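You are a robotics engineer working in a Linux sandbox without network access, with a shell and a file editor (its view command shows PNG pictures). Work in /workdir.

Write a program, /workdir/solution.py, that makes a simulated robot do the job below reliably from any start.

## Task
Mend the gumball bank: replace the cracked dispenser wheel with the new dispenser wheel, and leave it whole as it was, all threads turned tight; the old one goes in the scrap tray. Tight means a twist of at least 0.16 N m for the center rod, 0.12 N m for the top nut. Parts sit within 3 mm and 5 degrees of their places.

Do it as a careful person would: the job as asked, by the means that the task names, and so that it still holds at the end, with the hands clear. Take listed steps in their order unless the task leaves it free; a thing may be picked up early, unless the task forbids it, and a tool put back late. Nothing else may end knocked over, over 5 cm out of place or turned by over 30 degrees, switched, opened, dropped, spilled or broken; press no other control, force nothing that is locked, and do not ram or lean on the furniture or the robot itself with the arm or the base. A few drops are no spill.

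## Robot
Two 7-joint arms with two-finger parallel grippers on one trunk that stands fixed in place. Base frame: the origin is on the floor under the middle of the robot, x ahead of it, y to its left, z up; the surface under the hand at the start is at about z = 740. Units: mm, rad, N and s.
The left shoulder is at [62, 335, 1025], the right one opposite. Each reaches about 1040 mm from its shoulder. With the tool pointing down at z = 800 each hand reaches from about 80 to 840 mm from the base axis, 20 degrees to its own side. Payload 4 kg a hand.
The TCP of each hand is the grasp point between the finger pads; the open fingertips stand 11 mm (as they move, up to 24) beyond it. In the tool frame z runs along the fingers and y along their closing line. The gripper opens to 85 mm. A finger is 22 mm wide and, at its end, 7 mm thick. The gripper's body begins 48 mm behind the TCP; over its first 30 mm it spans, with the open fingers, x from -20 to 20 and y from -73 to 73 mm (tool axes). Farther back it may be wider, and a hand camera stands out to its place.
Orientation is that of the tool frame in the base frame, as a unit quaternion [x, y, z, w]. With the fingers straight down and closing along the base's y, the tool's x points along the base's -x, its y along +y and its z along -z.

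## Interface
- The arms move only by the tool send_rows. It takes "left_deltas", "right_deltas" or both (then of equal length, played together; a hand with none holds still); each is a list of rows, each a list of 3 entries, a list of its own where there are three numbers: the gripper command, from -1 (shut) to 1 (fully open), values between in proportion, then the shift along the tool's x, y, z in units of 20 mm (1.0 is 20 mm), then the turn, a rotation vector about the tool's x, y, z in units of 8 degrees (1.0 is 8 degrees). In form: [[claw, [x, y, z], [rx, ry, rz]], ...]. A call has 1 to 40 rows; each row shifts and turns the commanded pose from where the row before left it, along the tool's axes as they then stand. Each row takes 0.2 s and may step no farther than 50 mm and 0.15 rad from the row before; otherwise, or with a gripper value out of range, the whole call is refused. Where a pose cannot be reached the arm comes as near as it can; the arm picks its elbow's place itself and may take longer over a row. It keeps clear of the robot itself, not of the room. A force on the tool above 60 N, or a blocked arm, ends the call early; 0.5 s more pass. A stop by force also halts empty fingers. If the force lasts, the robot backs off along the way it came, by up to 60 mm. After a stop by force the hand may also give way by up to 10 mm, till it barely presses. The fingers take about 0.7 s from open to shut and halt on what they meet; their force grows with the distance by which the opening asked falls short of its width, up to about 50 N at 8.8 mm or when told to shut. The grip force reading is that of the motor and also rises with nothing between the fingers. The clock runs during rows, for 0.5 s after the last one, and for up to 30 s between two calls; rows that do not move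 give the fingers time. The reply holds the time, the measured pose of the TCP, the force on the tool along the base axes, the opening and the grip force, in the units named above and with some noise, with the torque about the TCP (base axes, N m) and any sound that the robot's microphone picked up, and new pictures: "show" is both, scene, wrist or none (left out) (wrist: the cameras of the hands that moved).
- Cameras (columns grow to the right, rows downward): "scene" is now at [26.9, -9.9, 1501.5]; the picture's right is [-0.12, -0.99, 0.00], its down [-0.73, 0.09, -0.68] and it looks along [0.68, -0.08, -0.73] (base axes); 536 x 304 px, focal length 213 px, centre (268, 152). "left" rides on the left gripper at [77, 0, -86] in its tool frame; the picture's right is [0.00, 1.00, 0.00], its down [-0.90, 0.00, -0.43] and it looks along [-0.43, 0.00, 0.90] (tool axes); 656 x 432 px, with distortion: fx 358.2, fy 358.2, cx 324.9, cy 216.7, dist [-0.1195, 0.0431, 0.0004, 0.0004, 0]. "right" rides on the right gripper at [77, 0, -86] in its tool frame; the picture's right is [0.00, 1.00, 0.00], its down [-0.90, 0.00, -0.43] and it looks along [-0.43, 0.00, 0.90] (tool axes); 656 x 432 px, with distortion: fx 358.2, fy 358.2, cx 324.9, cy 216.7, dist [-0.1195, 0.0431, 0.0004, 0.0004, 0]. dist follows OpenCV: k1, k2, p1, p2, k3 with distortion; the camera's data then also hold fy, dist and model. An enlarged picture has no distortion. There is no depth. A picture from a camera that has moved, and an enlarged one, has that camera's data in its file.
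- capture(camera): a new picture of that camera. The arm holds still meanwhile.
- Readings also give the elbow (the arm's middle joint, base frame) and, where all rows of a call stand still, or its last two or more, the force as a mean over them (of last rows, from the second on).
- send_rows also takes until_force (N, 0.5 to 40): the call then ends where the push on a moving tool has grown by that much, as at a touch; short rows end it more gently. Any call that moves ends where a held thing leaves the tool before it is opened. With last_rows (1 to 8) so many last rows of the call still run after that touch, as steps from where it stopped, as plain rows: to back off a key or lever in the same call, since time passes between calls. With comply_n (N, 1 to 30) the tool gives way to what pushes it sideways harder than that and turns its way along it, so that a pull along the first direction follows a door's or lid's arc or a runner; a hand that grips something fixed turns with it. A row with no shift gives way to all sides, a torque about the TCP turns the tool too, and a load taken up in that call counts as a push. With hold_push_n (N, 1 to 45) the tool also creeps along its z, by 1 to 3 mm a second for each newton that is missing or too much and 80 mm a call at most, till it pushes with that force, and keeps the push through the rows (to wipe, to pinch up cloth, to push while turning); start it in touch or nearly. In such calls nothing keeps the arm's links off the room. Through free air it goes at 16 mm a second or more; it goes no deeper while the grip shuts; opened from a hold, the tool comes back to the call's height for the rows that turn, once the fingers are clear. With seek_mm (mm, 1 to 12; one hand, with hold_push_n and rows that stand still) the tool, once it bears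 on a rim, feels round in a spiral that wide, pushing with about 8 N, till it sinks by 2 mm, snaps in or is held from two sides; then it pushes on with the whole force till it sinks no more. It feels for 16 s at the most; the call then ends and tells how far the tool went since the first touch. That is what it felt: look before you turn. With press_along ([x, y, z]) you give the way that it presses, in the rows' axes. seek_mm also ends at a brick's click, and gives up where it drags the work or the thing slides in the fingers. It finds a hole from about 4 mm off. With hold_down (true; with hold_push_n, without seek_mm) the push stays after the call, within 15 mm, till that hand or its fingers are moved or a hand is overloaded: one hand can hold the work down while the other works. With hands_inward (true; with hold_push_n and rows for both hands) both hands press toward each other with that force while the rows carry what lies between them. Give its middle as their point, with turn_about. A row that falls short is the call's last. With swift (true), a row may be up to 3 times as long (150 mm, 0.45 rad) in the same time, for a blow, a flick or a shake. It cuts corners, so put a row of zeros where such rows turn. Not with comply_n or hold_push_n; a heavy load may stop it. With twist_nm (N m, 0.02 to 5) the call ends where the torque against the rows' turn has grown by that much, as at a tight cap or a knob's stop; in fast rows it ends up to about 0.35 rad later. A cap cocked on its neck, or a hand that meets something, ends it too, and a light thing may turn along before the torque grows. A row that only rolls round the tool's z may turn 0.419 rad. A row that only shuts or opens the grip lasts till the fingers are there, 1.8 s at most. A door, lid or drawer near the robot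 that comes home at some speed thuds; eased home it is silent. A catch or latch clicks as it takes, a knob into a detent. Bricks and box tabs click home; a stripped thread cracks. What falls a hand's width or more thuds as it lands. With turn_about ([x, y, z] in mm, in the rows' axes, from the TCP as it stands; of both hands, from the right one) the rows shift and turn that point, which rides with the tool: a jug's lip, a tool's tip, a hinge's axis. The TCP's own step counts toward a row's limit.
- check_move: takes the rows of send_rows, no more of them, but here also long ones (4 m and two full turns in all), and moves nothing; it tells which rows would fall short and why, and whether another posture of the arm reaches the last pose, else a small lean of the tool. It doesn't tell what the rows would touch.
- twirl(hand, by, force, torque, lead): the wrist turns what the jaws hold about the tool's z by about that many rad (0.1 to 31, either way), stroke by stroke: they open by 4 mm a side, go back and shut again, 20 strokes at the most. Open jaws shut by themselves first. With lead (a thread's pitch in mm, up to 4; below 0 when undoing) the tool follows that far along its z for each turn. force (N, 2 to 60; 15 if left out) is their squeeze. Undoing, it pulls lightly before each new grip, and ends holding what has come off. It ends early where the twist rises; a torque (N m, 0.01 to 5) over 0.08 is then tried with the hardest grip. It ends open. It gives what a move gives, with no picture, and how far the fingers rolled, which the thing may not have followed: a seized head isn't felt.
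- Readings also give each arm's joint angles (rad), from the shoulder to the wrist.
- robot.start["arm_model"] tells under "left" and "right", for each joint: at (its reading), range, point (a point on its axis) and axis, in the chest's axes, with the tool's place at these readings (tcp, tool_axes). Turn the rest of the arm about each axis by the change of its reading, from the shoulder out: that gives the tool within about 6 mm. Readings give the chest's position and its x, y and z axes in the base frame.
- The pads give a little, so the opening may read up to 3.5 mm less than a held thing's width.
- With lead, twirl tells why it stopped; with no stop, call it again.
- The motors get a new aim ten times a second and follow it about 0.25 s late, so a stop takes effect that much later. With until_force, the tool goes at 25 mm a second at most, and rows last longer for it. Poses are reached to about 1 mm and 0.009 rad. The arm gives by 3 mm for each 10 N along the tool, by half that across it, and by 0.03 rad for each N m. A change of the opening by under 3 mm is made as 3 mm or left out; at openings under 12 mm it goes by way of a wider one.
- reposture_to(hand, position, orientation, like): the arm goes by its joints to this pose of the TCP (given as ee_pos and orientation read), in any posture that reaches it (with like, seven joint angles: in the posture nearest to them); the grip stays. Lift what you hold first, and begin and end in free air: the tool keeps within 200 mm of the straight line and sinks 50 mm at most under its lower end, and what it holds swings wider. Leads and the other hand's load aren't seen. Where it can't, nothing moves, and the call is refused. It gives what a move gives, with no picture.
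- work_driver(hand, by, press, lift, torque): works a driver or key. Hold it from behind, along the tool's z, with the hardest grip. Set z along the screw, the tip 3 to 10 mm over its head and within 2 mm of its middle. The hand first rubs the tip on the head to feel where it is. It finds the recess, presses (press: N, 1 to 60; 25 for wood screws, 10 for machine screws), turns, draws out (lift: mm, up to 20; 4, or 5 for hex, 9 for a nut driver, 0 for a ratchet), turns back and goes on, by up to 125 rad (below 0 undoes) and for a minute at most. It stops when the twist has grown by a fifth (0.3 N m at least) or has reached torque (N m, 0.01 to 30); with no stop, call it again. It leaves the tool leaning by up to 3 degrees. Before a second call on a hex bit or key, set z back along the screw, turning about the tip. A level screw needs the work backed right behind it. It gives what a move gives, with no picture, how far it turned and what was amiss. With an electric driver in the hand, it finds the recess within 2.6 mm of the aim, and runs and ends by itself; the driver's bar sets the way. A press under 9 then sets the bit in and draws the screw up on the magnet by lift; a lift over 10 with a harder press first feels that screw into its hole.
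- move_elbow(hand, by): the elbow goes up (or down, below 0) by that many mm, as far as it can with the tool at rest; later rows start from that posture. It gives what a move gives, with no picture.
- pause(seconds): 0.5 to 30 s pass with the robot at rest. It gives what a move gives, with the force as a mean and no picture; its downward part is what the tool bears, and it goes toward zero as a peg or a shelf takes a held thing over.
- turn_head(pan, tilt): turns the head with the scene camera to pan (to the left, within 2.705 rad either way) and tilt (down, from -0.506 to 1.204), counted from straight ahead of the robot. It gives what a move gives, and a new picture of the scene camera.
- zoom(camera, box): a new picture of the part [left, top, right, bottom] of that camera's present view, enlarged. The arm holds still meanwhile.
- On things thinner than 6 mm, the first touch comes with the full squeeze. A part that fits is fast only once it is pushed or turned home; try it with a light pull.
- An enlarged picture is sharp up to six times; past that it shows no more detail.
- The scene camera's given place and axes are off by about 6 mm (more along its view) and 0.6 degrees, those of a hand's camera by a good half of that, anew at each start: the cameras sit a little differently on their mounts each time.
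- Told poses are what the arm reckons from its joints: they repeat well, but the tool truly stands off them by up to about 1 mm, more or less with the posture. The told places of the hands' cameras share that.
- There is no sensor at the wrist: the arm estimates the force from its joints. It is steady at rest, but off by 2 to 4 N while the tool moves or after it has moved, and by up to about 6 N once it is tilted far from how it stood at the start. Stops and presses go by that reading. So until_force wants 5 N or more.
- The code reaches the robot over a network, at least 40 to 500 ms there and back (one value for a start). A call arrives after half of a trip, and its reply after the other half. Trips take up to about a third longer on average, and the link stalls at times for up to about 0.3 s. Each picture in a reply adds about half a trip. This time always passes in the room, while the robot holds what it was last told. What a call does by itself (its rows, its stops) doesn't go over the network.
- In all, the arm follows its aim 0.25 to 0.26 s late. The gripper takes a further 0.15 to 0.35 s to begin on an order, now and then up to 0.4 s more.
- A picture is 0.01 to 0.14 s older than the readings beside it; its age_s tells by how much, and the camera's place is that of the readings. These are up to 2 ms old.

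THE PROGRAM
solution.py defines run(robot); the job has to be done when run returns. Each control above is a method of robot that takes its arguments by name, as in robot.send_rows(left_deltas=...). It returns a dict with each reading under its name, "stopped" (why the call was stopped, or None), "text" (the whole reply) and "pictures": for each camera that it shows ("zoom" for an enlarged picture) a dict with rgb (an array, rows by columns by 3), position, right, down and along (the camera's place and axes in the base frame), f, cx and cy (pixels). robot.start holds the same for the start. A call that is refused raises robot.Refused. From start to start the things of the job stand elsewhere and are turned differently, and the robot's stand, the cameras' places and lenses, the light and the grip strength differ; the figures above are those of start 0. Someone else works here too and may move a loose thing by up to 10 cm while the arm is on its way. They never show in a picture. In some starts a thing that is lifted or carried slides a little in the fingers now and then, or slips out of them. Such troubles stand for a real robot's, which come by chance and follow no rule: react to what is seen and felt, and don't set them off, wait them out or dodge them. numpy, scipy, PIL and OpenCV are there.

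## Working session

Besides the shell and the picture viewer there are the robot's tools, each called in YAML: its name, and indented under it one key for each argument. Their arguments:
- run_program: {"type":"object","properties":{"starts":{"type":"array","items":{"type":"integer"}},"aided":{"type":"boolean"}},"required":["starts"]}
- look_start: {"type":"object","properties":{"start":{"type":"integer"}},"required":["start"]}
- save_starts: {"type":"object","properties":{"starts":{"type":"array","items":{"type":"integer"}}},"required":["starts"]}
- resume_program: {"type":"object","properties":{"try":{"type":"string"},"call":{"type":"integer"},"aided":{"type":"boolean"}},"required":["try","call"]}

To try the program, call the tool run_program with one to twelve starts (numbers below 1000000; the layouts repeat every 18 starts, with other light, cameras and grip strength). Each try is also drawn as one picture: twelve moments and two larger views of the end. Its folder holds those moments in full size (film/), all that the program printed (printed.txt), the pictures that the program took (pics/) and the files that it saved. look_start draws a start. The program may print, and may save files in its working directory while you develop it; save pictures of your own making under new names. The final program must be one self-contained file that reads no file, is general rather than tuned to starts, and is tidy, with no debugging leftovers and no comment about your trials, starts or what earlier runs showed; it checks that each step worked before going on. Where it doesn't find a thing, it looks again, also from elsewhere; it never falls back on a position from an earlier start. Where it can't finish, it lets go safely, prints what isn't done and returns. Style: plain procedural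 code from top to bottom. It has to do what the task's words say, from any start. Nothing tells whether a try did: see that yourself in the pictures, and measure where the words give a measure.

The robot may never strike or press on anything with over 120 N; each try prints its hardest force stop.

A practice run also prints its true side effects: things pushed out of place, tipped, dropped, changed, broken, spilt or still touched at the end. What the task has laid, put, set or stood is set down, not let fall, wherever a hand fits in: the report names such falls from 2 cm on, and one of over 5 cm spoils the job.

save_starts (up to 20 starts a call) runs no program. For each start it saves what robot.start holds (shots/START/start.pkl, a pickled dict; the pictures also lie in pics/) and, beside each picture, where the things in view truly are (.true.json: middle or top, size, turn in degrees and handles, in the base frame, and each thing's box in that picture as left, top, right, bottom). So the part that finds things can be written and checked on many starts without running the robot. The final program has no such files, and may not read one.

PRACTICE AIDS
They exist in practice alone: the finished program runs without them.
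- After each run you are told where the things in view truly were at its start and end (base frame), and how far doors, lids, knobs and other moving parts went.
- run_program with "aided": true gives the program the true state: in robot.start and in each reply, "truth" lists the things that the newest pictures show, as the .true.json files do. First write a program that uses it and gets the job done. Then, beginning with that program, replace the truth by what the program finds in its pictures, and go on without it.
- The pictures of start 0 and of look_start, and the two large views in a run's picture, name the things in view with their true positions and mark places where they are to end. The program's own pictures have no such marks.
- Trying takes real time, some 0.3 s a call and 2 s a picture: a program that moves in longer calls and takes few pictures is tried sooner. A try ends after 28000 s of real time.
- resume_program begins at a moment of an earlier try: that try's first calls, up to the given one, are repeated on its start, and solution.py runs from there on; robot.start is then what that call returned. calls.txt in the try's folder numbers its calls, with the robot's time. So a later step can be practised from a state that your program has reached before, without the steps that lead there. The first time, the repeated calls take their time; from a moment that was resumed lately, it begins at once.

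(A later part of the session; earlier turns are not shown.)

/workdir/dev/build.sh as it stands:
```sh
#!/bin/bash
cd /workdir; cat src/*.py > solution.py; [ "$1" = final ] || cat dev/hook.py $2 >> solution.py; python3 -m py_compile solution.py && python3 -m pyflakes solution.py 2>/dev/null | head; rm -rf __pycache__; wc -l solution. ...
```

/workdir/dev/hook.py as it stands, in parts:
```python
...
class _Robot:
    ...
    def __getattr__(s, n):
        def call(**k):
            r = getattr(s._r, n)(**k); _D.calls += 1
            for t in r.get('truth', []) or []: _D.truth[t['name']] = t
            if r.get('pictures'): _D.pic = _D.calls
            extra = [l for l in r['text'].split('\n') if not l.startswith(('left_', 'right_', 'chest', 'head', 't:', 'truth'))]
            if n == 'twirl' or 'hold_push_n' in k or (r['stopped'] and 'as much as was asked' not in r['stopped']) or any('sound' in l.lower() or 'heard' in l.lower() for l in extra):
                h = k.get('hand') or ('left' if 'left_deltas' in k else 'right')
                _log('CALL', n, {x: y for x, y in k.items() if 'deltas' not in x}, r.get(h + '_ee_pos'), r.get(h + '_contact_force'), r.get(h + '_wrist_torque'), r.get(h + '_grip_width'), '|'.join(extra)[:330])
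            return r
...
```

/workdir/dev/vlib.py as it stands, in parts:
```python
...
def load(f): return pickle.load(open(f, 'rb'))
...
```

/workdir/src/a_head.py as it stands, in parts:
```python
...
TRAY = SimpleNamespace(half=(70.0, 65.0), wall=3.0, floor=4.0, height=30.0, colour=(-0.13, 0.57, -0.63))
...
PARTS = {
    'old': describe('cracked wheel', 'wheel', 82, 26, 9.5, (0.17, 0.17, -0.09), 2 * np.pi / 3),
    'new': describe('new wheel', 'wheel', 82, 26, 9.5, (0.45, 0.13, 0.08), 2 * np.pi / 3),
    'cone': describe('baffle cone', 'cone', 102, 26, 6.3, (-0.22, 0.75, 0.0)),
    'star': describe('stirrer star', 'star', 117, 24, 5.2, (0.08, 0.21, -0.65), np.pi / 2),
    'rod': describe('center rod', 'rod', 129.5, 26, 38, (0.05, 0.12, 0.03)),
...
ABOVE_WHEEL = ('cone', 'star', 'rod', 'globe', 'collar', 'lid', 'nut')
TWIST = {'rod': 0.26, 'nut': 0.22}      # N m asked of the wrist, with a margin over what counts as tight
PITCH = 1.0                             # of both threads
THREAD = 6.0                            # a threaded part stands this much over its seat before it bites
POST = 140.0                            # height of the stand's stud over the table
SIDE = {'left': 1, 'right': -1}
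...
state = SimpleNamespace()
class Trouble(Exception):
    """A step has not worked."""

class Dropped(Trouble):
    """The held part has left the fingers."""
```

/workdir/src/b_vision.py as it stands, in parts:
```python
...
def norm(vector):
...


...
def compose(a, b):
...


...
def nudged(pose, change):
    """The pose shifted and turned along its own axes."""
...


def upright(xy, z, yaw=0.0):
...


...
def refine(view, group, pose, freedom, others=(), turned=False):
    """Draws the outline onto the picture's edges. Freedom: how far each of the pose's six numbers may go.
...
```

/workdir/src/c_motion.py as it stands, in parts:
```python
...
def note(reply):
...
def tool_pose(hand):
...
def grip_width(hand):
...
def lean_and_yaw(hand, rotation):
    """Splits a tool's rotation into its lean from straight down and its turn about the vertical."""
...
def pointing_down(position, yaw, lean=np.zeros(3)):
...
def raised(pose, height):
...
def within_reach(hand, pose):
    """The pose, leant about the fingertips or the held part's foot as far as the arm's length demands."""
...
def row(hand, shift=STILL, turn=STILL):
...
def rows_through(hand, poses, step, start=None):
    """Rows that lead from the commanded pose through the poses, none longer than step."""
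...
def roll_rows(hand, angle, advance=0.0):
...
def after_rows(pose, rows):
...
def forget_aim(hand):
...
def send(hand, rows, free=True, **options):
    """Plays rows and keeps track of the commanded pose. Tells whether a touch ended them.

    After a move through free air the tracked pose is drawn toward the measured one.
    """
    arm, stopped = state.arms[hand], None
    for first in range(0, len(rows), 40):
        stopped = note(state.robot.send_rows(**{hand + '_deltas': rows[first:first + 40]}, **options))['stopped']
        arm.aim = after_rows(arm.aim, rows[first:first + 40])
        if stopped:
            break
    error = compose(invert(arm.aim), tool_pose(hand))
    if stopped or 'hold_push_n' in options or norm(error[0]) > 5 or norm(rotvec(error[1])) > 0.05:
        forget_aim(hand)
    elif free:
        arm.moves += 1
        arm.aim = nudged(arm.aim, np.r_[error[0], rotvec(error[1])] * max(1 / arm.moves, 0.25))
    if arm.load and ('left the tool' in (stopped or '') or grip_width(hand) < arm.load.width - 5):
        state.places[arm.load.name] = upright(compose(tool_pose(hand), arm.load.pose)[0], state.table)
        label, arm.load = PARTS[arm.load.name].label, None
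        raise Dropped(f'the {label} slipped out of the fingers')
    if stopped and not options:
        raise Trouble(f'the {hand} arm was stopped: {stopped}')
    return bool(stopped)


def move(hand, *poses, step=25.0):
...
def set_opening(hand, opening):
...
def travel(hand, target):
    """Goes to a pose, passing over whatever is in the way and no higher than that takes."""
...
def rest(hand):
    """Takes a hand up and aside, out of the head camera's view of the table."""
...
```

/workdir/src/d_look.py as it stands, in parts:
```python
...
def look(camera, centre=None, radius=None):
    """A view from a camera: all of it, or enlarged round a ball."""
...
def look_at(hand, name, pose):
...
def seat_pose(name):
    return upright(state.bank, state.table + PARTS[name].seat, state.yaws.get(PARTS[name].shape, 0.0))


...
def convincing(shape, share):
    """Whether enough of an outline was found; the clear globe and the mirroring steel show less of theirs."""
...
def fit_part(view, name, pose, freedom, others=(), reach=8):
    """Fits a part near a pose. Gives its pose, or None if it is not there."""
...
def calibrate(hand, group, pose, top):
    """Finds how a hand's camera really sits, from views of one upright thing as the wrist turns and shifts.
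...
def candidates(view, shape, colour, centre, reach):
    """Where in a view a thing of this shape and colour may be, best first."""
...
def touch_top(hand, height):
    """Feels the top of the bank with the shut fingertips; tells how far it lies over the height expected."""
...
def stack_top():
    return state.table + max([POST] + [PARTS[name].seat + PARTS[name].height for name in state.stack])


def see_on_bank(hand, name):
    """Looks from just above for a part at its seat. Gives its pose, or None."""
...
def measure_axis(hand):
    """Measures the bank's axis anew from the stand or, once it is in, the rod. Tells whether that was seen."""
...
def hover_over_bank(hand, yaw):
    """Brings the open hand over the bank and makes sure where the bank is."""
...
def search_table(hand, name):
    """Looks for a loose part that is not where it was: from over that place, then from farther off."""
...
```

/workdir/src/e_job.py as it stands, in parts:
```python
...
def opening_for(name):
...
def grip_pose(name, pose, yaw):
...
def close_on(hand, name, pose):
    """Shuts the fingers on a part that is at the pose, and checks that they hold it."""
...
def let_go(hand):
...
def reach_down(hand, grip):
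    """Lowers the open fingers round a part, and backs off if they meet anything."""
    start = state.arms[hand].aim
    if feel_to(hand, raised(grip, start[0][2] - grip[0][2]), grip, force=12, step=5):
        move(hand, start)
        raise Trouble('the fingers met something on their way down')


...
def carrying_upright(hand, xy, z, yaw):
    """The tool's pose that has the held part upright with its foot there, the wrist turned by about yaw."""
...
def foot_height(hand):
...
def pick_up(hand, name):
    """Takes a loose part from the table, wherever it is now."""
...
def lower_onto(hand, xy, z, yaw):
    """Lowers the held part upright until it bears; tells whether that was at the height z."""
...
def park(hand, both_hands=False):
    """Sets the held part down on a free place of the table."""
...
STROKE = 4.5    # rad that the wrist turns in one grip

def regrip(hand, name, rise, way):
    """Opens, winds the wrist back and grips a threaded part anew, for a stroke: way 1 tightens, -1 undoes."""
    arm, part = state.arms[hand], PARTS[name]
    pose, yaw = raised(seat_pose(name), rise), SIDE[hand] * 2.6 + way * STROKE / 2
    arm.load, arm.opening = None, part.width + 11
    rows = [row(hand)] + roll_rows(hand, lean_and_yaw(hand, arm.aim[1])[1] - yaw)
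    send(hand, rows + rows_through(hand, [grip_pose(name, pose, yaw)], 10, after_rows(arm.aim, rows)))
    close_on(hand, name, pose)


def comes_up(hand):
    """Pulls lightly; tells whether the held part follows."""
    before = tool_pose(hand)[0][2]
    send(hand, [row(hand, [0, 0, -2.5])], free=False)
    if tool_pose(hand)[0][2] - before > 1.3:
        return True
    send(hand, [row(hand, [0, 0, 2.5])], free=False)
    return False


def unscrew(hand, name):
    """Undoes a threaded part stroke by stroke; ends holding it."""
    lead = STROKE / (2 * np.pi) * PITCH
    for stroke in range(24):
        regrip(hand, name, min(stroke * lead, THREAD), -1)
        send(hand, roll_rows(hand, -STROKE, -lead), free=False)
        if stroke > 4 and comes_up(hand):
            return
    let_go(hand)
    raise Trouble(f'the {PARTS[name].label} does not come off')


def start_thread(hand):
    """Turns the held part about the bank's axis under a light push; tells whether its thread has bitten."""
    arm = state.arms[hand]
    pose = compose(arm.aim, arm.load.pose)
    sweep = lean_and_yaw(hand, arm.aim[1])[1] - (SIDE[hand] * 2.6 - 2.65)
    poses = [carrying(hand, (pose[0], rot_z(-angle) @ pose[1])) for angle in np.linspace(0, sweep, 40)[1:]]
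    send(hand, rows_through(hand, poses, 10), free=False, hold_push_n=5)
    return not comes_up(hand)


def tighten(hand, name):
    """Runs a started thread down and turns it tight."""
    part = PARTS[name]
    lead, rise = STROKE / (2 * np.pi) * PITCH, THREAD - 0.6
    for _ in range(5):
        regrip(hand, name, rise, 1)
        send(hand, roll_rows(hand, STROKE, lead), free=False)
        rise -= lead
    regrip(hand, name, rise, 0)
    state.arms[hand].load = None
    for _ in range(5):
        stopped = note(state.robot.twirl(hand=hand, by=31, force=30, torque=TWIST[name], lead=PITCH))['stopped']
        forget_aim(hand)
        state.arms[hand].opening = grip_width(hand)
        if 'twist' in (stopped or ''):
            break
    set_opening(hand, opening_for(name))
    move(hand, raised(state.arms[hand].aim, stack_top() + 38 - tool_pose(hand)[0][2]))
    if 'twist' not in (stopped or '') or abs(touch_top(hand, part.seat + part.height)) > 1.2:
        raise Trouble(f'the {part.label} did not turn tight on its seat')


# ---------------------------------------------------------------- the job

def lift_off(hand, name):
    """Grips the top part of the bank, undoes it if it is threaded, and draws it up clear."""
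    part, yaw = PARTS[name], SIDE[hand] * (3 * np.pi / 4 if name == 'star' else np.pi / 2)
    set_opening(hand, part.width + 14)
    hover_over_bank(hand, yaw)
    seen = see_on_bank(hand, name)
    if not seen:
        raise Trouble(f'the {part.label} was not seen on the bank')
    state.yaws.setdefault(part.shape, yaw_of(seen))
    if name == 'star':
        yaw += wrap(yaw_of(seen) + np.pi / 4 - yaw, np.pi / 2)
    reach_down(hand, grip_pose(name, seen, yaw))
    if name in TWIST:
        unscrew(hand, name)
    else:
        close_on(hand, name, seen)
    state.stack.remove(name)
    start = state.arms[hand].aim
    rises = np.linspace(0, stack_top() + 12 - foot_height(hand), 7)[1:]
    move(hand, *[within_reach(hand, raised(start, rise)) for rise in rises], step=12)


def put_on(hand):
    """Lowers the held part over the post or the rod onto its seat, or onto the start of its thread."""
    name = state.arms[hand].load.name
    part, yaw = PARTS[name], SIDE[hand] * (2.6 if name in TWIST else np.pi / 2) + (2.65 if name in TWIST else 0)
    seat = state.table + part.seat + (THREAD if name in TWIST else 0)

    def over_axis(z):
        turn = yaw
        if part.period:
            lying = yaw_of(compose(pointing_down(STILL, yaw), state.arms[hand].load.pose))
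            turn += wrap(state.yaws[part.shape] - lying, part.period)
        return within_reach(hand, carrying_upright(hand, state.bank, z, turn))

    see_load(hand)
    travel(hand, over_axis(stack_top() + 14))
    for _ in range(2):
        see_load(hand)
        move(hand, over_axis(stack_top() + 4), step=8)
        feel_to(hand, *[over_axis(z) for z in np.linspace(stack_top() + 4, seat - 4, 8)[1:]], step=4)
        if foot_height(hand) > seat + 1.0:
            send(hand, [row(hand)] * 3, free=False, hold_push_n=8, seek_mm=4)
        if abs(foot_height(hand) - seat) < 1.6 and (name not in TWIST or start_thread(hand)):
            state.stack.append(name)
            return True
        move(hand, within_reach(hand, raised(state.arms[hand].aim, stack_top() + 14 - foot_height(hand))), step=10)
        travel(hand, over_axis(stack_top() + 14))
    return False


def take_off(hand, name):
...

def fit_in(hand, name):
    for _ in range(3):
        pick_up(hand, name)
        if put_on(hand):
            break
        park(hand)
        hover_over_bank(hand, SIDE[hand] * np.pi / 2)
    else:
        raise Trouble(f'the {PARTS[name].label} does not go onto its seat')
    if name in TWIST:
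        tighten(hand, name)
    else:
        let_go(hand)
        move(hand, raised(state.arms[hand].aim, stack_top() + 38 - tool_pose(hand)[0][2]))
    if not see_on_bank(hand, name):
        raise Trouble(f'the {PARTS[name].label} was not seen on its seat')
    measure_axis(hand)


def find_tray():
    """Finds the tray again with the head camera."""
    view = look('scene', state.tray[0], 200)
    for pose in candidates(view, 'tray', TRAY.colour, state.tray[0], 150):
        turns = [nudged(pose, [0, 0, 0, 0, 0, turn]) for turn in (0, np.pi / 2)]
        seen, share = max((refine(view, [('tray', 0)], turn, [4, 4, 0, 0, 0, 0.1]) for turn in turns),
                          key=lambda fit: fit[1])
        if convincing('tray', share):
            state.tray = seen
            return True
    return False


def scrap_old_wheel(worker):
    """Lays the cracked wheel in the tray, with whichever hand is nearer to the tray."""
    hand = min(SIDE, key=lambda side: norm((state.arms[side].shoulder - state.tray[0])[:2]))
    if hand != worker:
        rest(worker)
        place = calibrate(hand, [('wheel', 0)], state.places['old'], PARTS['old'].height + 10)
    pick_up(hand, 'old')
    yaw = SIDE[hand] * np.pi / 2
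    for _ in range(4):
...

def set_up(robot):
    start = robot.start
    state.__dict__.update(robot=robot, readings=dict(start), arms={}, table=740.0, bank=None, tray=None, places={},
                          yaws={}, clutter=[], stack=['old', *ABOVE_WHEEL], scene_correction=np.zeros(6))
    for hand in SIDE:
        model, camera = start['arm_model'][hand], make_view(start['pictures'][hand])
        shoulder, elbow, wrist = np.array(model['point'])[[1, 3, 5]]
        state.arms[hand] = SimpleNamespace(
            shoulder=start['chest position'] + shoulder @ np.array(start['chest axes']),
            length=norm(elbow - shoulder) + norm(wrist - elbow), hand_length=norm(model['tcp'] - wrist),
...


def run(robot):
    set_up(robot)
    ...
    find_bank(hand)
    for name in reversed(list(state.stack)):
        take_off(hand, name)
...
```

View /workdir/pics/m.png

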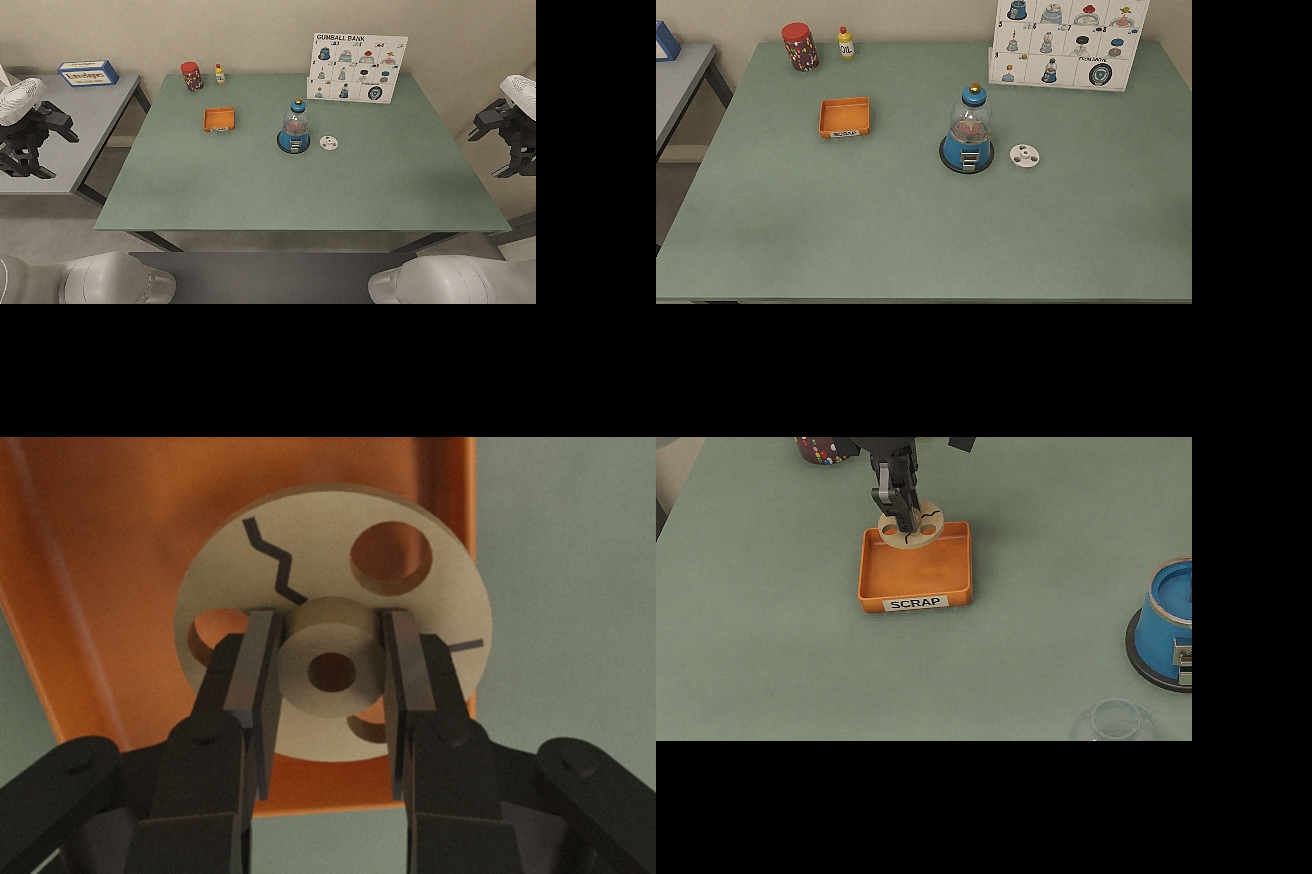

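```bash
cd /workdir && python3 - <<'EOF'
import re
def sub(path, old, new):
    s = open(path).read()
    assert s.count(old) == 1, (path, old[:50], s.count(old))
    open(path, 'w').write(s.replace(old, new))

# seat pose with the present rise of threaded parts
sub('src/d_look.py', '''    return upright(state.bank, state.table + PARTS[name].seat, state.yaws.get(PARTS[name].shape, 0.0))
''', '''    """Where a part sits in the bank; a threaded one stands higher by as much as it is undone."""
    part = PARTS[name]
    return upright(state.bank, state.table + part.seat + state.undone.get(name, 0), state.yaws.get(part.shape, 0.0))
''')
sub('src/d_look.py', '''    return state.table + max([POST] + [PARTS[name].seat + PARTS[name].height for name in state.stack])
''', '''    return max([state.table + POST] + [seat_pose(name)[0][2] + PARTS[name].height for name in state.stack])
''')
sub('src/c_motion.py', '''        label, arm.load = PARTS[arm.load.name].label, None
        raise Dropped(f'the {label} slipped out of the fingers')
''', '''        state.dropped, arm.load = arm.load.name, None
        raise Trouble(f'the {PARTS[state.dropped].label} slipped out of the fingers')
''')
sub('src/a_head.py', '''

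class Dropped(Trouble):
    """The held part has left the fingers."""
''', '')
s = open('src/e_job.py').read()
a = s.index('def regrip('); b = s.index('def comes_up(')
s = s[:a] + '''def regrip(hand, name, way):
    """Opens, winds the wrist back and grips a threaded part anew, for a stroke: way 1 tightens, -1 undoes."""
    arm, pose, yaw = state.arms[hand], seat_pose(name), SIDE[hand] * 2.6 + way * STROKE / 2
    arm.load, arm.opening = None, PARTS[name].width + 11
    rows = [row(hand)] + roll_rows(hand, lean_and_yaw(hand, arm.aim[1])[1] - yaw)
    send(hand, rows + rows_through(hand, [grip_pose(name, pose, yaw)], 10, after_rows(arm.aim, rows)))
    close_on(hand, name, pose)


def stroke(hand, name, way):
    """Turns a threaded part as far as the wrist goes in one grip, following its thread."""
    lead = way * STROKE / (2 * np.pi) * PITCH
    regrip(hand, name, way)
    send(hand, roll_rows(hand, way * STROKE, lead), free=False)
    state.undone[name] = min(state.undone.get(name, 0) - lead, THREAD)


''' + s[b:]
a = s.index('def unscrew('); b = s.index('def start_thread(')
s = s[:a] + '''def unscrew(hand, name):
    """Undoes a threaded part stroke by stroke; ends holding it."""
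    for _ in range(24):
        stroke(hand, name, -1)
        if state.undone[name] > 4 and comes_up(hand):
            state.undone[name] = THREAD
            return
    raise Trouble(f'the {PARTS[name].label} does not come off')


''' + s[b:]
a = s.index('def tighten('); b = s.index('# ---------------------------------------------------------------- the job')
s = s[:a] + '''def tighten(hand, name):
    """Runs a started thread down and turns it tight."""
    part = PARTS[name]
    while state.undone[name] > 2.2:
        stroke(hand, name, 1)
    regrip(hand, name, 0)
    state.arms[hand].load = None
    for _ in range(5):
        stopped = note(state.robot.twirl(hand=hand, by=31, force=30, torque=TWIST[name], lead=PITCH))['stopped']
        forget_aim(hand)
        state.arms[hand].opening = grip_width(hand)
        if 'twist' in (stopped or ''):
            break
    set_opening(hand, opening_for(name))
    withdraw(hand)
    if 'twist' not in (stopped or '') or abs(touch_top(hand, part.seat + part.height)) > 1.2:
        raise Trouble(f'the {part.label} did not turn tight on its seat')
    del state.undone[name]


''' + s[b:]
s = s.replace('''def lift_off(hand, name):''', '''def withdraw(hand):
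    """Draws the hand, with what it holds, straight up till it is clear of the bank."""
    arm = state.arms[hand]
    rise = stack_top() + 14 - (foot_height(hand) if arm.load else tool_pose(hand)[0][2] - 24)
    if rise > 0:
        move(hand, *[within_reach(hand, raised(arm.aim, step)) for step in np.linspace(0, rise, 7)[1:]], step=12)


def lift_off(hand, name):''')
s = s.replace('''    start = state.arms[hand].aim
    rises = np.linspace(0, stack_top() + 12 - foot_height(hand), 7)[1:]
    move(hand, *[within_reach(hand, raised(start, rise)) for rise in rises], step=12)
''', '''    withdraw(hand)
''')
s = s.replace('''    seat = state.table + part.seat + (THREAD if name in TWIST else 0)
''', '''    seat = seat_pose(name)[0][2]
''')
s = s.replace('''        move(hand, within_reach(hand, raised(state.arms[hand].aim, stack_top() + 14 - foot_height(hand))), step=10)
''', '''        withdraw(hand)
''')
s = s.replace('''    send(hand, rows_through(hand, poses, 10), free=False, hold_push_n=5)
    return not comes_up(hand)
''', '''    send(hand, rows_through(hand, poses, 10), free=False, hold_push_n=5)
    if comes_up(hand):
        return False
    state.undone[arm.load.name] -= sweep / (2 * np.pi) * PITCH
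    return True
''')
a = s.index('def fit_in('); b = s.index('def set_up(')
s = s[:a] + '''def fit_in(hand, name):
    pick_up(hand, name)
    if not put_on(hand):
        raise Trouble(f'the {PARTS[name].label} does not go onto its seat')
    if name not in TWIST:
        let_go(hand)
        withdraw(hand)
        check_seated(hand, name)


def check_seated(hand, name):
    if not see_on_bank(hand, name):
        raise Trouble(f'the {PARTS[name].label} was not seen on its seat')
    measure_axis(hand)


def find_tray(hand):
    """Measures the tray with a hand's camera, from high enough to see past what the hand holds."""
    yaw = SIDE[hand] * np.pi / 2
    for height, reach in ((230, 60), (330, 170), (330, 300)):
        place = state.tray[0][:2] + [0, SIDE[hand] * 36]
        travel(hand, pointing_down([*place, state.table + height], yaw))
        view = look(hand)
        for pose in candidates(view, 'tray', TRAY.colour, state.tray[0], reach):
            turns = [nudged(pose, [0, 0, 0, 0, 0, turn]) for turn in (0, np.pi / 2)]
            seen, share = max((refine(view, [('tray', 0)], turn, [4, 4, 0, 0, 0, 0.1]) for turn in turns),
                              key=lambda fit: fit[1])
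            if convincing('tray', share):
                state.tray = seen
                return
    raise Trouble('the scrap tray was not found')


def scrap_old_wheel(worker):
    """Lays the cracked wheel in the tray, with whichever hand is nearer to the tray."""
    hand = min(SIDE, key=lambda side: norm((state.arms[side].shoulder - state.tray[0])[:2]))
    if hand != worker:
        rest(worker)
    if not state.arms[hand].correction.any():
        calibrate(hand, [('wheel', 0)], state.places['old'], PARTS['old'].height + 10)
    pick_up(hand, 'old')
    yaw = SIDE[hand] * np.pi / 2
    for _ in range(3):
        find_tray(hand)
        place = state.tray[0][:2]
        travel(hand, carrying_upright(hand, place, state.table + TRAY.height + 14, yaw))
        if lower_onto(hand, place, state.table + TRAY.floor, yaw):
            break
    else:
        raise Trouble('the cracked wheel could not be set down in the tray')
    state.places['old'] = compose(tool_pose(hand), state.arms[hand].load.pose)
    let_go(hand)
    move(hand, within_reach(hand, raised(state.arms[hand].aim, 60)))
    find_tray(hand)
    pose = state.places['old']
    seen = fit_part(look_at(hand, 'old', pose), 'old', pose, [3, 3, 2, 0.02, 0.02])
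    if not seen or norm((seen[0] - state.tray[0])[:2]) > 40:
        raise Trouble('the cracked wheel was not seen in the tray')
    state.scrapped = True
    if hand != worker:
        rest(hand)


def next_step(hand):
    """Does the next thing that is to be done; tells whether there was any."""
    order = ('new', *ABOVE_WHEEL)
    if 'old' in state.stack:
        take_off(hand, state.stack[-1])
    elif not state.scrapped:
        scrap_old_wheel(hand)
    elif state.stack and state.stack[-1] in state.undone:
        tighten(hand, state.stack[-1])
        check_seated(hand, state.stack[-1])
    elif len(state.stack) < len(order):
        fit_in(hand, order[len(state.stack)])
    else:
        return False
    return True


def recover(hand):
    """Frees a hand after a step has failed, and finds what it has dropped."""
    arm = state.arms[hand]
    if arm.load and arm.load.name in state.stack:
        let_go(hand)
    if norm(tool_pose(hand)[0][:2] - state.bank) < 60:
        if not arm.load:
            set_opening(hand, max(arm.opening, opening_for(state.dropped or 'nut')))
        withdraw(hand)
    if arm.load:
        park(hand, both_hands=arm.load.name == 'old')
    if state.dropped:
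        name = state.dropped
        if norm(state.places[name][0][:2] - state.bank) < 60:
            hover_over_bank(hand, SIDE[hand] * np.pi / 2)
            if see_on_bank(hand, name):
                del state.places[name]
                state.stack.append(name)
        if name in state.places:
            search_table(hand, name)
        state.dropped = None


''' + s[b:]
s = s.replace('''yaws={}, clutter=[], stack=['old', *ABOVE_WHEEL], scene_correction=np.zeros(6))''', '''yaws={}, clutter=[], stack=['old', *ABOVE_WHEEL], undone={}, dropped=None, scrapped=False,
                          scene_correction=np.zeros(6))''')
a = s.index('    for name in reversed(list(state.stack)):')
s = s[:a] + '''    troubles = 0
    while True:
        try:
            if not next_step(hand):
                break
        except Trouble as trouble:
            print(f'Trouble: {trouble}.')
            troubles += 1
            if troubles > 4:
                raise
            for side in SIDE:
                if side == state.busy or state.arms[side].load:
                    recover(side)
    rest(hand)
    print('Done.')
'''
open('src/e_job.py', 'w').write(s)
sub('src/c_motion.py', '''    arm, stopped = state.arms[hand], None
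''', '''    arm, stopped, state.busy = state.arms[hand], None, hand
''')
sub('dev/hook.py', "if r.get('pictures'): _D.pic = _D.calls", "if r.get('pictures'): _D.pic = (_D.pic or 0) + 1")
EOF
dev/build.sh
```

```text
1401 solution.py
```

run_program:
  starts: [0,1,2,3,4,5,6,7,8,9,10,11]
  aided: true

```text
start 0: the program ran to its end; ended at 1008 s after 418 calls; force stops 0; side effects: none; picture: runs/014_start0/film.png
truly, at the start (base frame, mm): new dispenser wheel middle [608.0, -255.0, 750.0], turned -27.0 degrees; baffle cone middle [625.0, -100.0, 849.0], turned -90.0 degrees; stirrer star middle [625.0, -100.0, 863.0], turned -90.0 degrees; clear globe middle [625.0, -100.0, 884.0], turned -90.0 degrees; neck collar middle [625.0, -100.0, 937.0], turned -90.0 degrees; domed lid middle [625.0, -100.0, 949.0], turned -90.0 degrees; center rod middle [625.0, -100.0, 918.0], turned -90.0 degrees; top nut middle [625.0, -100.0, 967.0], turned -90.0 degrees; cracked dispenser wheel middle [625.0, -100.0, 832.0], turned -90.0 degrees; scrap top [745.0, 245.0, 744.0], turned -84.0 degrees; gumball bank stand middle [624.0, -100.0, 810.0], turned -90.0 degrees
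truly, at the end (base frame, mm): new dispenser wheel middle [625.0, -100.0, 832.0], turned 149.0 degrees; baffle cone middle [625.0, -101.0, 849.0], turned -90.0 degrees; clear globe middle [626.0, -100.0, 884.0], turned -86.0 degrees; neck collar middle [625.0, -100.0, 937.0], turned -91.0 degrees; domed lid middle [625.0, -101.0, 949.0], turned -90.0 degrees; center rod middle [625.0, -100.0, 919.0], turned 102.0 degrees; top nut middle [625.0, -100.0, 967.0], turned 23.0 degrees; cracked dispenser wheel middle [746.0, 245.0, 754.0], turned -151.0 degrees; scrap top [745.0, 245.0, 744.0], turned -84.0 degrees
Done.

start 1: the program ran to its end; ended at 1023 s after 421 calls; force stops 0; side effects: none; picture: runs/014_start1/film.png
truly, at the start (base frame, mm): new dispenser wheel middle [586.0, -240.0, 750.0], turned -37.0 degrees; baffle cone middle [575.0, 0.0, 849.0], turned -90.0 degrees; stirrer star middle [575.0, 0.0, 863.0], turned -90.0 degrees; clear globe middle [575.0, 0.0, 884.0], turned -90.0 degrees; neck collar middle [575.0, 0.0, 937.0], turned -90.0 degrees; domed lid middle [575.0, 0.0, 949.0], turned -90.0 degrees; center rod middle [575.0, 0.0, 918.0], turned -90.0 degrees; top nut middle [575.0, 0.0, 967.0], turned -90.0 degrees; cracked dispenser wheel middle [575.0, 0.0, 832.0], turned -90.0 degrees; scrap top [539.0, 226.0, 744.0], turned -119.0 degrees; scrap tray middle [539.0, 226.0, 755.0], turned -119.0 degrees; gumball bank stand middle [574.0, 0.0, 810.0], turned -90.0 degrees
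truly, at the end (base frame, mm): new dispenser wheel middle [575.0, -1.0, 832.0], turned 30.0 degrees; baffle cone middle [574.0, -1.0, 849.0], turned -90.0 degrees; clear globe middle [575.0, -1.0, 884.0], turned -86.0 degrees; neck collar middle [575.0, -1.0, 937.0], turned -150.0 degrees; domed lid middle [575.0, -1.0, 949.0], turned -90.0 degrees; top nut middle [575.0, 0.0, 967.0], turned 24.0 degrees; cracked dispenser wheel middle [542.0, 225.0, 754.0], turned -61.0 degrees; scrap top [539.0, 226.0, 744.0], turned -119.0 degrees
Done.

start 2: the program ran to its end; ended at 1116 s after 446 calls; force stops 0; side effects: none; picture: runs/014_start2/film.png
truly, at the start (base frame, mm): new dispenser wheel middle [657.0, -210.0, 750.0], turned 171.0 degrees; baffle cone middle [625.0, 0.0, 849.0], turned -90.0 degrees; stirrer star middle [625.0, 0.0, 863.0], turned -90.0 degrees; clear globe middle [625.0, 0.0, 884.0], turned -90.0 degrees; neck collar middle [625.0, 0.0, 937.0], turned -90.0 degrees; domed lid middle [625.0, 0.0, 949.0], turned -90.0 degrees; center rod middle [625.0, 0.0, 918.0], turned -90.0 degrees; top nut middle [625.0, 0.0, 967.0], turned -90.0 degrees; cracked dispenser wheel middle [625.0, 0.0, 832.0], turned -90.0 degrees; scrap top [800.0, 286.0, 744.0], turned -101.0 degrees; gumball bank stand middle [624.0, 0.0, 810.0], turned -90.0 degrees
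truly, at the end (base frame, mm): new dispenser wheel middle [625.0, 0.0, 832.0], turned 150.0 degrees; baffle cone middle [625.0, 0.0, 849.0], turned -90.0 degrees; clear globe middle [625.0, 1.0, 884.0], turned -90.0 degrees; neck collar middle [624.0, 0.0, 937.0], turned -120.0 degrees; domed lid middle [625.0, 0.0, 949.0], turned -90.0 degrees; center rod middle [625.0, 0.0, 919.0], turned 97.0 degrees; top nut middle [625.0, 0.0, 967.0], turned 18.0 degrees; cracked dispenser wheel middle [797.0, 271.0, 754.0], turned -61.0 degrees; scrap top [800.0, 286.0, 744.0], turned -101.0 degrees
Trouble: the clear globe does not go onto its seat.
Done.

start 3: the program ran to its end; ended at 1073 s after 438 calls; force stops 0; side effects: none; picture: runs/014_start3/film.png
truly, at the start (base frame, mm): new dispenser wheel middle [480.0, -462.0, 750.0], turned -133.0 degrees; baffle cone middle [575.0, -150.0, 849.0], turned -90.0 degrees; stirrer star middle [575.0, -150.0, 863.0], turned -90.0 degrees; clear globe middle [575.0, -150.0, 884.0], turned -90.0 degrees; neck collar middle [575.0, -150.0, 937.0], turned -90.0 degrees; domed lid middle [575.0, -150.0, 949.0], turned -90.0 degrees; center rod middle [575.0, -150.0, 918.0], turned -90.0 degrees; top nut middle [575.0, -150.0, 967.0], turned -90.0 degrees; cracked dispenser wheel middle [575.0, -150.0, 832.0], turned -90.0 degrees; scrap top [614.0, 245.0, 744.0], turned -125.0 degrees; gumball bank stand middle [574.0, -150.0, 810.0], turned -90.0 degrees; scrap tray middle [614.0, 245.0, 755.0], turned -125.0 degrees
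truly, at the end (base frame, mm): new dispenser wheel middle [576.0, -150.0, 832.0], turned -90.0 degrees; baffle cone middle [576.0, -150.0, 849.0], turned -90.0 degrees; clear globe middle [576.0, -150.0, 884.0], turned -86.0 degrees; neck collar middle [576.0, -149.0, 937.0], turned -90.0 degrees; domed lid middle [575.0, -150.0, 949.0], turned -90.0 degrees; center rod middle [575.0, -150.0, 919.0], turned 95.0 degrees; top nut middle [575.0, -150.0, 967.0], turned 178.0 degrees; cracked dispenser wheel middle [615.0, 244.0, 754.0], turned -90.0 degrees; scrap top [614.0, 245.0, 744.0], turned -125.0 degrees
Trouble: the top nut slipped out of the fingers.
Done.

start 4: the program ran to its end; ended at 1059 s after 416 calls; force stops 0; side effects: none; picture: runs/014_start4/film.png
truly, at the start (base frame, mm): new dispenser wheel middle [665.0, -183.0, 750.0], turned 139.0 degrees; baffle cone middle [625.0, 0.0, 849.0], turned -90.0 degrees; stirrer star middle [625.0, 0.0, 863.0], turned -90.0 degrees; clear globe middle [625.0, 0.0, 884.0], turned -90.0 degrees; neck collar middle [625.0, 0.0, 937.0], turned -90.0 degrees; domed lid middle [625.0, 0.0, 949.0], turned -90.0 degrees; center rod middle [625.0, 0.0, 918.0], turned -90.0 degrees; top nut middle [625.0, 0.0, 967.0], turned -90.0 degrees; cracked dispenser wheel middle [625.0, 0.0, 832.0], turned -90.0 degrees; scrap top [624.0, 316.0, 744.0], turned -87.0 degrees
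truly, at the end (base frame, mm): new dispenser wheel middle [625.0, 0.0, 832.0], turned 30.0 degrees; baffle cone middle [625.0, 0.0, 849.0], turned -90.0 degrees; clear globe middle [625.0, 0.0, 884.0], turned -90.0 degrees; neck collar middle [625.0, 0.0, 937.0], turned -89.0 degrees; domed lid middle [625.0, 0.0, 949.0], turned -90.0 degrees; center rod middle [625.0, 0.0, 919.0], turned 96.0 degrees; top nut middle [625.0, 0.0, 967.0], turned 28.0 degrees; cracked dispenser wheel middle [626.0, 317.0, 754.0], turned -90.0 degrees; scrap top [624.0, 316.0, 744.0], turned -87.0 degrees
Done.

start 5: the program ran to its end; ended at 1381 s after 486 calls; force stops 0; side effects: none; picture: runs/014_start5/film.png
truly, at the start (base frame, mm): new dispenser wheel middle [516.0, -416.0, 750.0], turned -59.0 degrees; baffle cone middle [575.0, -100.0, 849.0], turned -90.0 degrees; stirrer star middle [575.0, -100.0, 863.0], turned -90.0 degrees; clear globe middle [575.0, -100.0, 884.0], turned -90.0 degrees; neck collar middle [575.0, -100.0, 937.0], turned -90.0 degrees; domed lid middle [575.0, -100.0, 949.0], turned -90.0 degrees; center rod middle [575.0, -100.0, 918.0], turned -90.0 degrees; top nut middle [575.0, -100.0, 967.0], turned -90.0 degrees; cracked dispenser wheel middle [575.0, -100.0, 832.0], turned -90.0 degrees; scrap top [636.0, 140.0, 744.0], turned -80.0 degrees; scrap tray middle [636.0, 140.0, 755.0], turned -80.0 degrees; gumball bank stand middle [574.0, -100.0, 810.0], turned -90.0 degrees
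truly, at the end (base frame, mm): new dispenser wheel middle [575.0, -100.0, 832.0], turned -91.0 degrees; baffle cone middle [575.0, -100.0, 849.0], turned -90.0 degrees; clear globe middle [575.0, -99.0, 884.0], turned -90.0 degrees; neck collar middle [576.0, -99.0, 937.0], turned -60.0 degrees; domed lid middle [575.0, -100.0, 949.0], turned -90.0 degrees; top nut middle [575.0, -100.0, 967.0], turned 27.0 degrees; cracked dispenser wheel middle [641.0, 134.0, 754.0], turned -175.0 degrees; scrap top [636.0, 140.0, 744.0], turned -80.0 degrees
Trouble: the cracked wheel slipped out of the fingers.
Trouble: the clear globe does not go onto its seat.
Trouble: the clear globe does not go onto its seat.
Done.

start 6: the program ran to its end; ended at 540 s after 249 calls; force stops 0; side effects: gb wheel old is still touched; picture: runs/014_start6/film.png
truly, at the start (base frame, mm): new dispenser wheel middle [600.0, -291.0, 750.0], turned 11.0 degrees; baffle cone middle [625.0, 0.0, 849.0], turned -90.0 degrees; stirrer star middle [625.0, 0.0, 863.0], turned -90.0 degrees; clear globe middle [625.0, 0.0, 884.0], turned -90.0 degrees; neck collar middle [625.0, 0.0, 937.0], turned -90.0 degrees; domed lid middle [625.0, 0.0, 949.0], turned -90.0 degrees; center rod middle [625.0, 0.0, 918.0], turned -90.0 degrees; top nut middle [625.0, 0.0, 967.0], turned -90.0 degrees; cracked dispenser wheel middle [625.0, 0.0, 832.0], turned -90.0 degrees; scrap top [575.0, 250.0, 744.0], turned -114.0 degrees; gumball bank stand middle [624.0, 0.0, 810.0], turned -90.0 degrees
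truly, at the end (base frame, mm): new dispenser wheel middle [600.0, -291.0, 750.0], turned 11.0 degrees; baffle cone middle [440.0, -321.0, 747.0], turned -90.0 degrees; stirrer star middle [351.0, -30.0, 746.0], turned -15.0 degrees; clear globe middle [451.0, 99.0, 791.0], turned -90.0 degrees; neck collar middle [510.0, -251.0, 748.0], turned -60.0 degrees; domed lid middle [440.0, -70.0, 750.0], turned -90.0 degrees; cracked dispenser wheel middle [319.0, -94.0, 776.0], turned -92.0 degrees; scrap top [575.0, 250.0, 744.0], turned -114.0 degrees; gumball bank stand middle [624.0, 0.0, 810.0], turned -90.0 degrees; scrap tray middle [575.0, 250.0, 755.0], turned -114.0 degrees
Trouble: the cracked wheel could not be set down in the tray.
ution.py", line 1284, in recover
    park(hand, both_hands=arm.load.name == 'old')
    ~~~~^^^^^^^^^^^^^^^^^^^^^^^^^^^^^^^^^^^^^^^^^
  File "solution.py", line 1358, in g
    try: r = f(*a, **k)
             ~^^^^^^^^^
  File "solution.py", line 1052, in park
    raise Trouble(f'no free place was found for the {PARTS[name].label}')
<run_path>.Trouble: no free place was found for the cracked wheel

start 7: the program ran to its end; ended at 1279 s after 452 calls; force stops 0; side effects: none; picture: runs/014_start7/film.png
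truly, at the start (base frame, mm): new dispenser wheel middle [598.0, -213.0, 750.0], turned 17.0 degrees; baffle cone middle [575.0, -50.0, 849.0], turned -90.0 degrees; stirrer star middle [575.0, -50.0, 863.0], turned -90.0 degrees; clear globe middle [575.0, -50.0, 884.0], turned -90.0 degrees; neck collar middle [575.0, -50.0, 937.0], turned -90.0 degrees; domed lid middle [575.0, -50.0, 949.0], turned -90.0 degrees; center rod middle [575.0, -50.0, 918.0], turned -90.0 degrees; top nut middle [575.0, -50.0, 967.0], turned -90.0 degrees; cracked dispenser wheel middle [575.0, -50.0, 832.0], turned -90.0 degrees; scrap top [715.0, 173.0, 744.0], turned -123.0 degrees
truly, at the end (base frame, mm): new dispenser wheel middle [575.0, -50.0, 832.0], turned 150.0 degrees; baffle cone middle [575.0, -50.0, 849.0], turned -119.0 degrees; stirrer star middle [575.0, -51.0, 863.0], turned -89.0 degrees; clear globe middle [575.0, -50.0, 884.0], turned -90.0 degrees; neck collar middle [575.0, -50.0, 937.0], turned -90.0 degrees; domed lid middle [575.0, -50.0, 949.0], turned -90.0 degrees; center rod middle [575.0, -50.0, 919.0], turned 94.0 degrees; top nut middle [575.0, -50.0, 967.0], turned 30.0 degrees; cracked dispenser wheel middle [716.0, 173.0, 754.0], turned -180.0 degrees; scrap top [715.0, 173.0, 744.0], turned -123.0 degrees
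Trouble: the clear globe does not go onto its seat.
Done.

start 8: the program ran to its end; ended at 1070 s after 433 calls; force stops 0; side effects: none; picture: runs/014_start8/film.png
truly, at the start (base frame, mm): new dispenser wheel middle [599.0, -302.0, 750.0], turned -136.0 degrees; baffle cone middle [625.0, -50.0, 849.0], turned -90.0 degrees; stirrer star middle [625.0, -50.0, 863.0], turned -90.0 degrees; clear globe middle [625.0, -50.0, 884.0], turned -90.0 degrees; neck collar middle [625.0, -50.0, 937.0], turned -90.0 degrees; domed lid middle [625.0, -50.0, 949.0], turned -90.0 degrees; center rod middle [625.0, -50.0, 918.0], turned -90.0 degrees; top nut middle [625.0, -50.0, 967.0], turned -90.0 degrees; cracked dispenser wheel middle [625.0, -50.0, 832.0], turned -90.0 degrees; scrap top [715.0, 289.0, 744.0], turned -58.0 degrees
truly, at the end (base frame, mm): new dispenser wheel middle [626.0, -50.0, 832.0], turned -90.0 degrees; baffle cone middle [625.0, -50.0, 849.0], turned -90.0 degrees; clear globe middle [625.0, -50.0, 884.0], turned -89.0 degrees; neck collar middle [625.0, -50.0, 937.0], turned -150.0 degrees; domed lid middle [626.0, -51.0, 949.0], turned -174.0 degrees; center rod middle [625.0, -50.0, 919.0], turned -4.0 degrees; top nut middle [625.0, -50.0, 967.0], turned 27.0 degrees; cracked dispenser wheel middle [718.0, 290.0, 754.0], turned -151.0 degrees; scrap top [715.0, 289.0, 744.0], turned -58.0 degrees
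Trouble: the domed lid slipped out of the fingers.
Done.

start 9: the program ran to its end; ended at 1131 s after 423 calls; force stops 0; side effects: none; picture: runs/014_start9/film.png
truly, at the start (base frame, mm): new dispenser wheel middle [461.0, -313.0, 750.0], turned 147.0 degrees; baffle cone middle [625.0, -100.0, 849.0], turned -90.0 degrees; stirrer star middle [625.0, -100.0, 863.0], turned -90.0 degrees; clear globe middle [625.0, -100.0, 884.0], turned -90.0 degrees; neck collar middle [625.0, -100.0, 937.0], turned -90.0 degrees; domed lid middle [625.0, -100.0, 949.0], turned -90.0 degrees; center rod middle [625.0, -100.0, 918.0], turned -90.0 degrees; top nut middle [625.0, -100.0, 967.0], turned -90.0 degrees; cracked dispenser wheel middle [625.0, -100.0, 832.0], turned -90.0 degrees; scrap top [684.0, 301.0, 744.0], turned -75.0 degrees; gumball bank stand middle [624.0, -100.0, 810.0], turned -90.0 degrees
truly, at the end (base frame, mm): new dispenser wheel middle [626.0, -100.0, 832.0], turned 150.0 degrees; baffle cone middle [625.0, -100.0, 849.0], turned -119.0 degrees; clear globe middle [625.0, -100.0, 884.0], turned -87.0 degrees; neck collar middle [626.0, -100.0, 937.0], turned -90.0 degrees; domed lid middle [626.0, -100.0, 949.0], turned -90.0 degrees; top nut middle [625.0, -100.0, 967.0], turned -62.0 degrees; cracked dispenser wheel middle [686.0, 301.0, 754.0], turned -61.0 degrees; scrap top [684.0, 301.0, 744.0], turned -75.0 degrees
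Done.

start 10: the program ran to its end; ended at 1173 s after 416 calls; force stops 0; side effects: none; picture: runs/014_start10/film.png
truly, at the start (base frame, mm): new dispenser wheel middle [539.0, -210.0, 750.0], turned -24.0 degrees; baffle cone middle [575.0, 50.0, 849.0], turned -90.0 degrees; stirrer star middle [575.0, 50.0, 863.0], turned -90.0 degrees; clear globe middle [575.0, 50.0, 884.0], turned -90.0 degrees; neck collar middle [575.0, 50.0, 937.0], turned -90.0 degrees; domed lid middle [575.0, 50.0, 949.0], turned -90.0 degrees; center rod middle [575.0, 50.0, 918.0], turned -90.0 degrees; top nut middle [575.0, 50.0, 967.0], turned -90.0 degrees; cracked dispenser wheel middle [575.0, 50.0, 832.0], turned -90.0 degrees; scrap top [745.0, 306.0, 744.0], turned -123.0 degrees
truly, at the end (base frame, mm): new dispenser wheel middle [575.0, 50.0, 832.0], turned 30.0 degrees; baffle cone middle [576.0, 49.0, 849.0], turned -90.0 degrees; clear globe middle [575.0, 50.0, 884.0], turned -88.0 degrees; neck collar middle [575.0, 50.0, 937.0], turned -135.0 degrees; domed lid middle [575.0, 50.0, 949.0], turned -90.0 degrees; top nut middle [575.0, 50.0, 967.0], turned 20.0 degrees; cracked dispenser wheel middle [744.0, 306.0, 754.0], turned -98.0 degrees; scrap top [745.0, 306.0, 744.0], turned -123.0 degrees
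Done.

start 11: the program ran to its end; ended at 960 s after 376 calls; force stops 0; side effects: none; picture: runs/014_start11/film.png
truly, at the start (base frame, mm): new dispenser wheel middle [575.0, -306.0, 750.0], turned 138.0 degrees; baffle cone middle [625.0, -150.0, 849.0], turned -90.0 degrees; stirrer star middle [625.0, -150.0, 863.0], turned -90.0 degrees; clear globe middle [625.0, -150.0, 884.0], turned -90.0 degrees; neck collar middle [625.0, -150.0, 937.0], turned -90.0 degrees; domed lid middle [625.0, -150.0, 949.0], turned -90.0 degrees; center rod middle [625.0, -150.0, 918.0], turned -90.0 degrees; top nut middle [625.0, -150.0, 967.0], turned -90.0 degrees; cracked dispenser wheel middle [625.0, -150.0, 832.0], turned -90.0 degrees; scrap top [575.0, 116.0, 744.0], turned -89.0 degrees; scrap tray middle [575.0, 116.0, 755.0], turned -89.0 degrees; gumball bank stand middle [624.0, -150.0, 810.0], turned -90.0 degrees
truly, at the end (base frame, mm): new dispenser wheel middle [625.0, -150.0, 832.0], turned -90.0 degrees; baffle cone middle [626.0, -150.0, 849.0], turned -90.0 degrees; clear globe middle [624.0, -151.0, 884.0], turned -86.0 degrees; neck collar middle [624.0, -150.0, 937.0], turned -120.0 degrees; domed lid middle [562.0, -338.0, 750.0], turned -14.0 degrees; center rod middle [625.0, -150.0, 918.0], turned 102.0 degrees; top nut middle [480.0, -289.0, 748.0], turned 63.0 degrees; cracked dispenser wheel middle [576.0, 108.0, 754.0], turned -60.0 degrees; scrap top [575.0, 116.0, 744.0], turned -89.0 degrees; gumball bank stand middle [625.0, -150.0, 810.0], turned -90.0 degrees; gumball bank leaflet middle [921.0, -556.0, 873.0], turned -104.0 degrees
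Trouble: the domed lid slipped out of the fingers.
Trouble: the domed lid does not go onto its seat.

    ~~~~^^^^^^^^^^^^^^^^^^^^^^^^^^^^^^^^^^^^^^^^^^^
  File "solution.py", line 542, in move
    send(hand, rows_through(hand, poses, step) + [row(hand)])
    ~~~~^^^^^^^^^^^^^^^^^^^^^^^^^^^^^^^^^^^^^^^^^^^^^^^^^^^^^
  File "solution.py", line 535, in send
    raise Trouble(f'the {PARTS[state.dropped].label} slipped out of the fingers')
<run_path>.Trouble: the domed lid slipped out of the fingers
```

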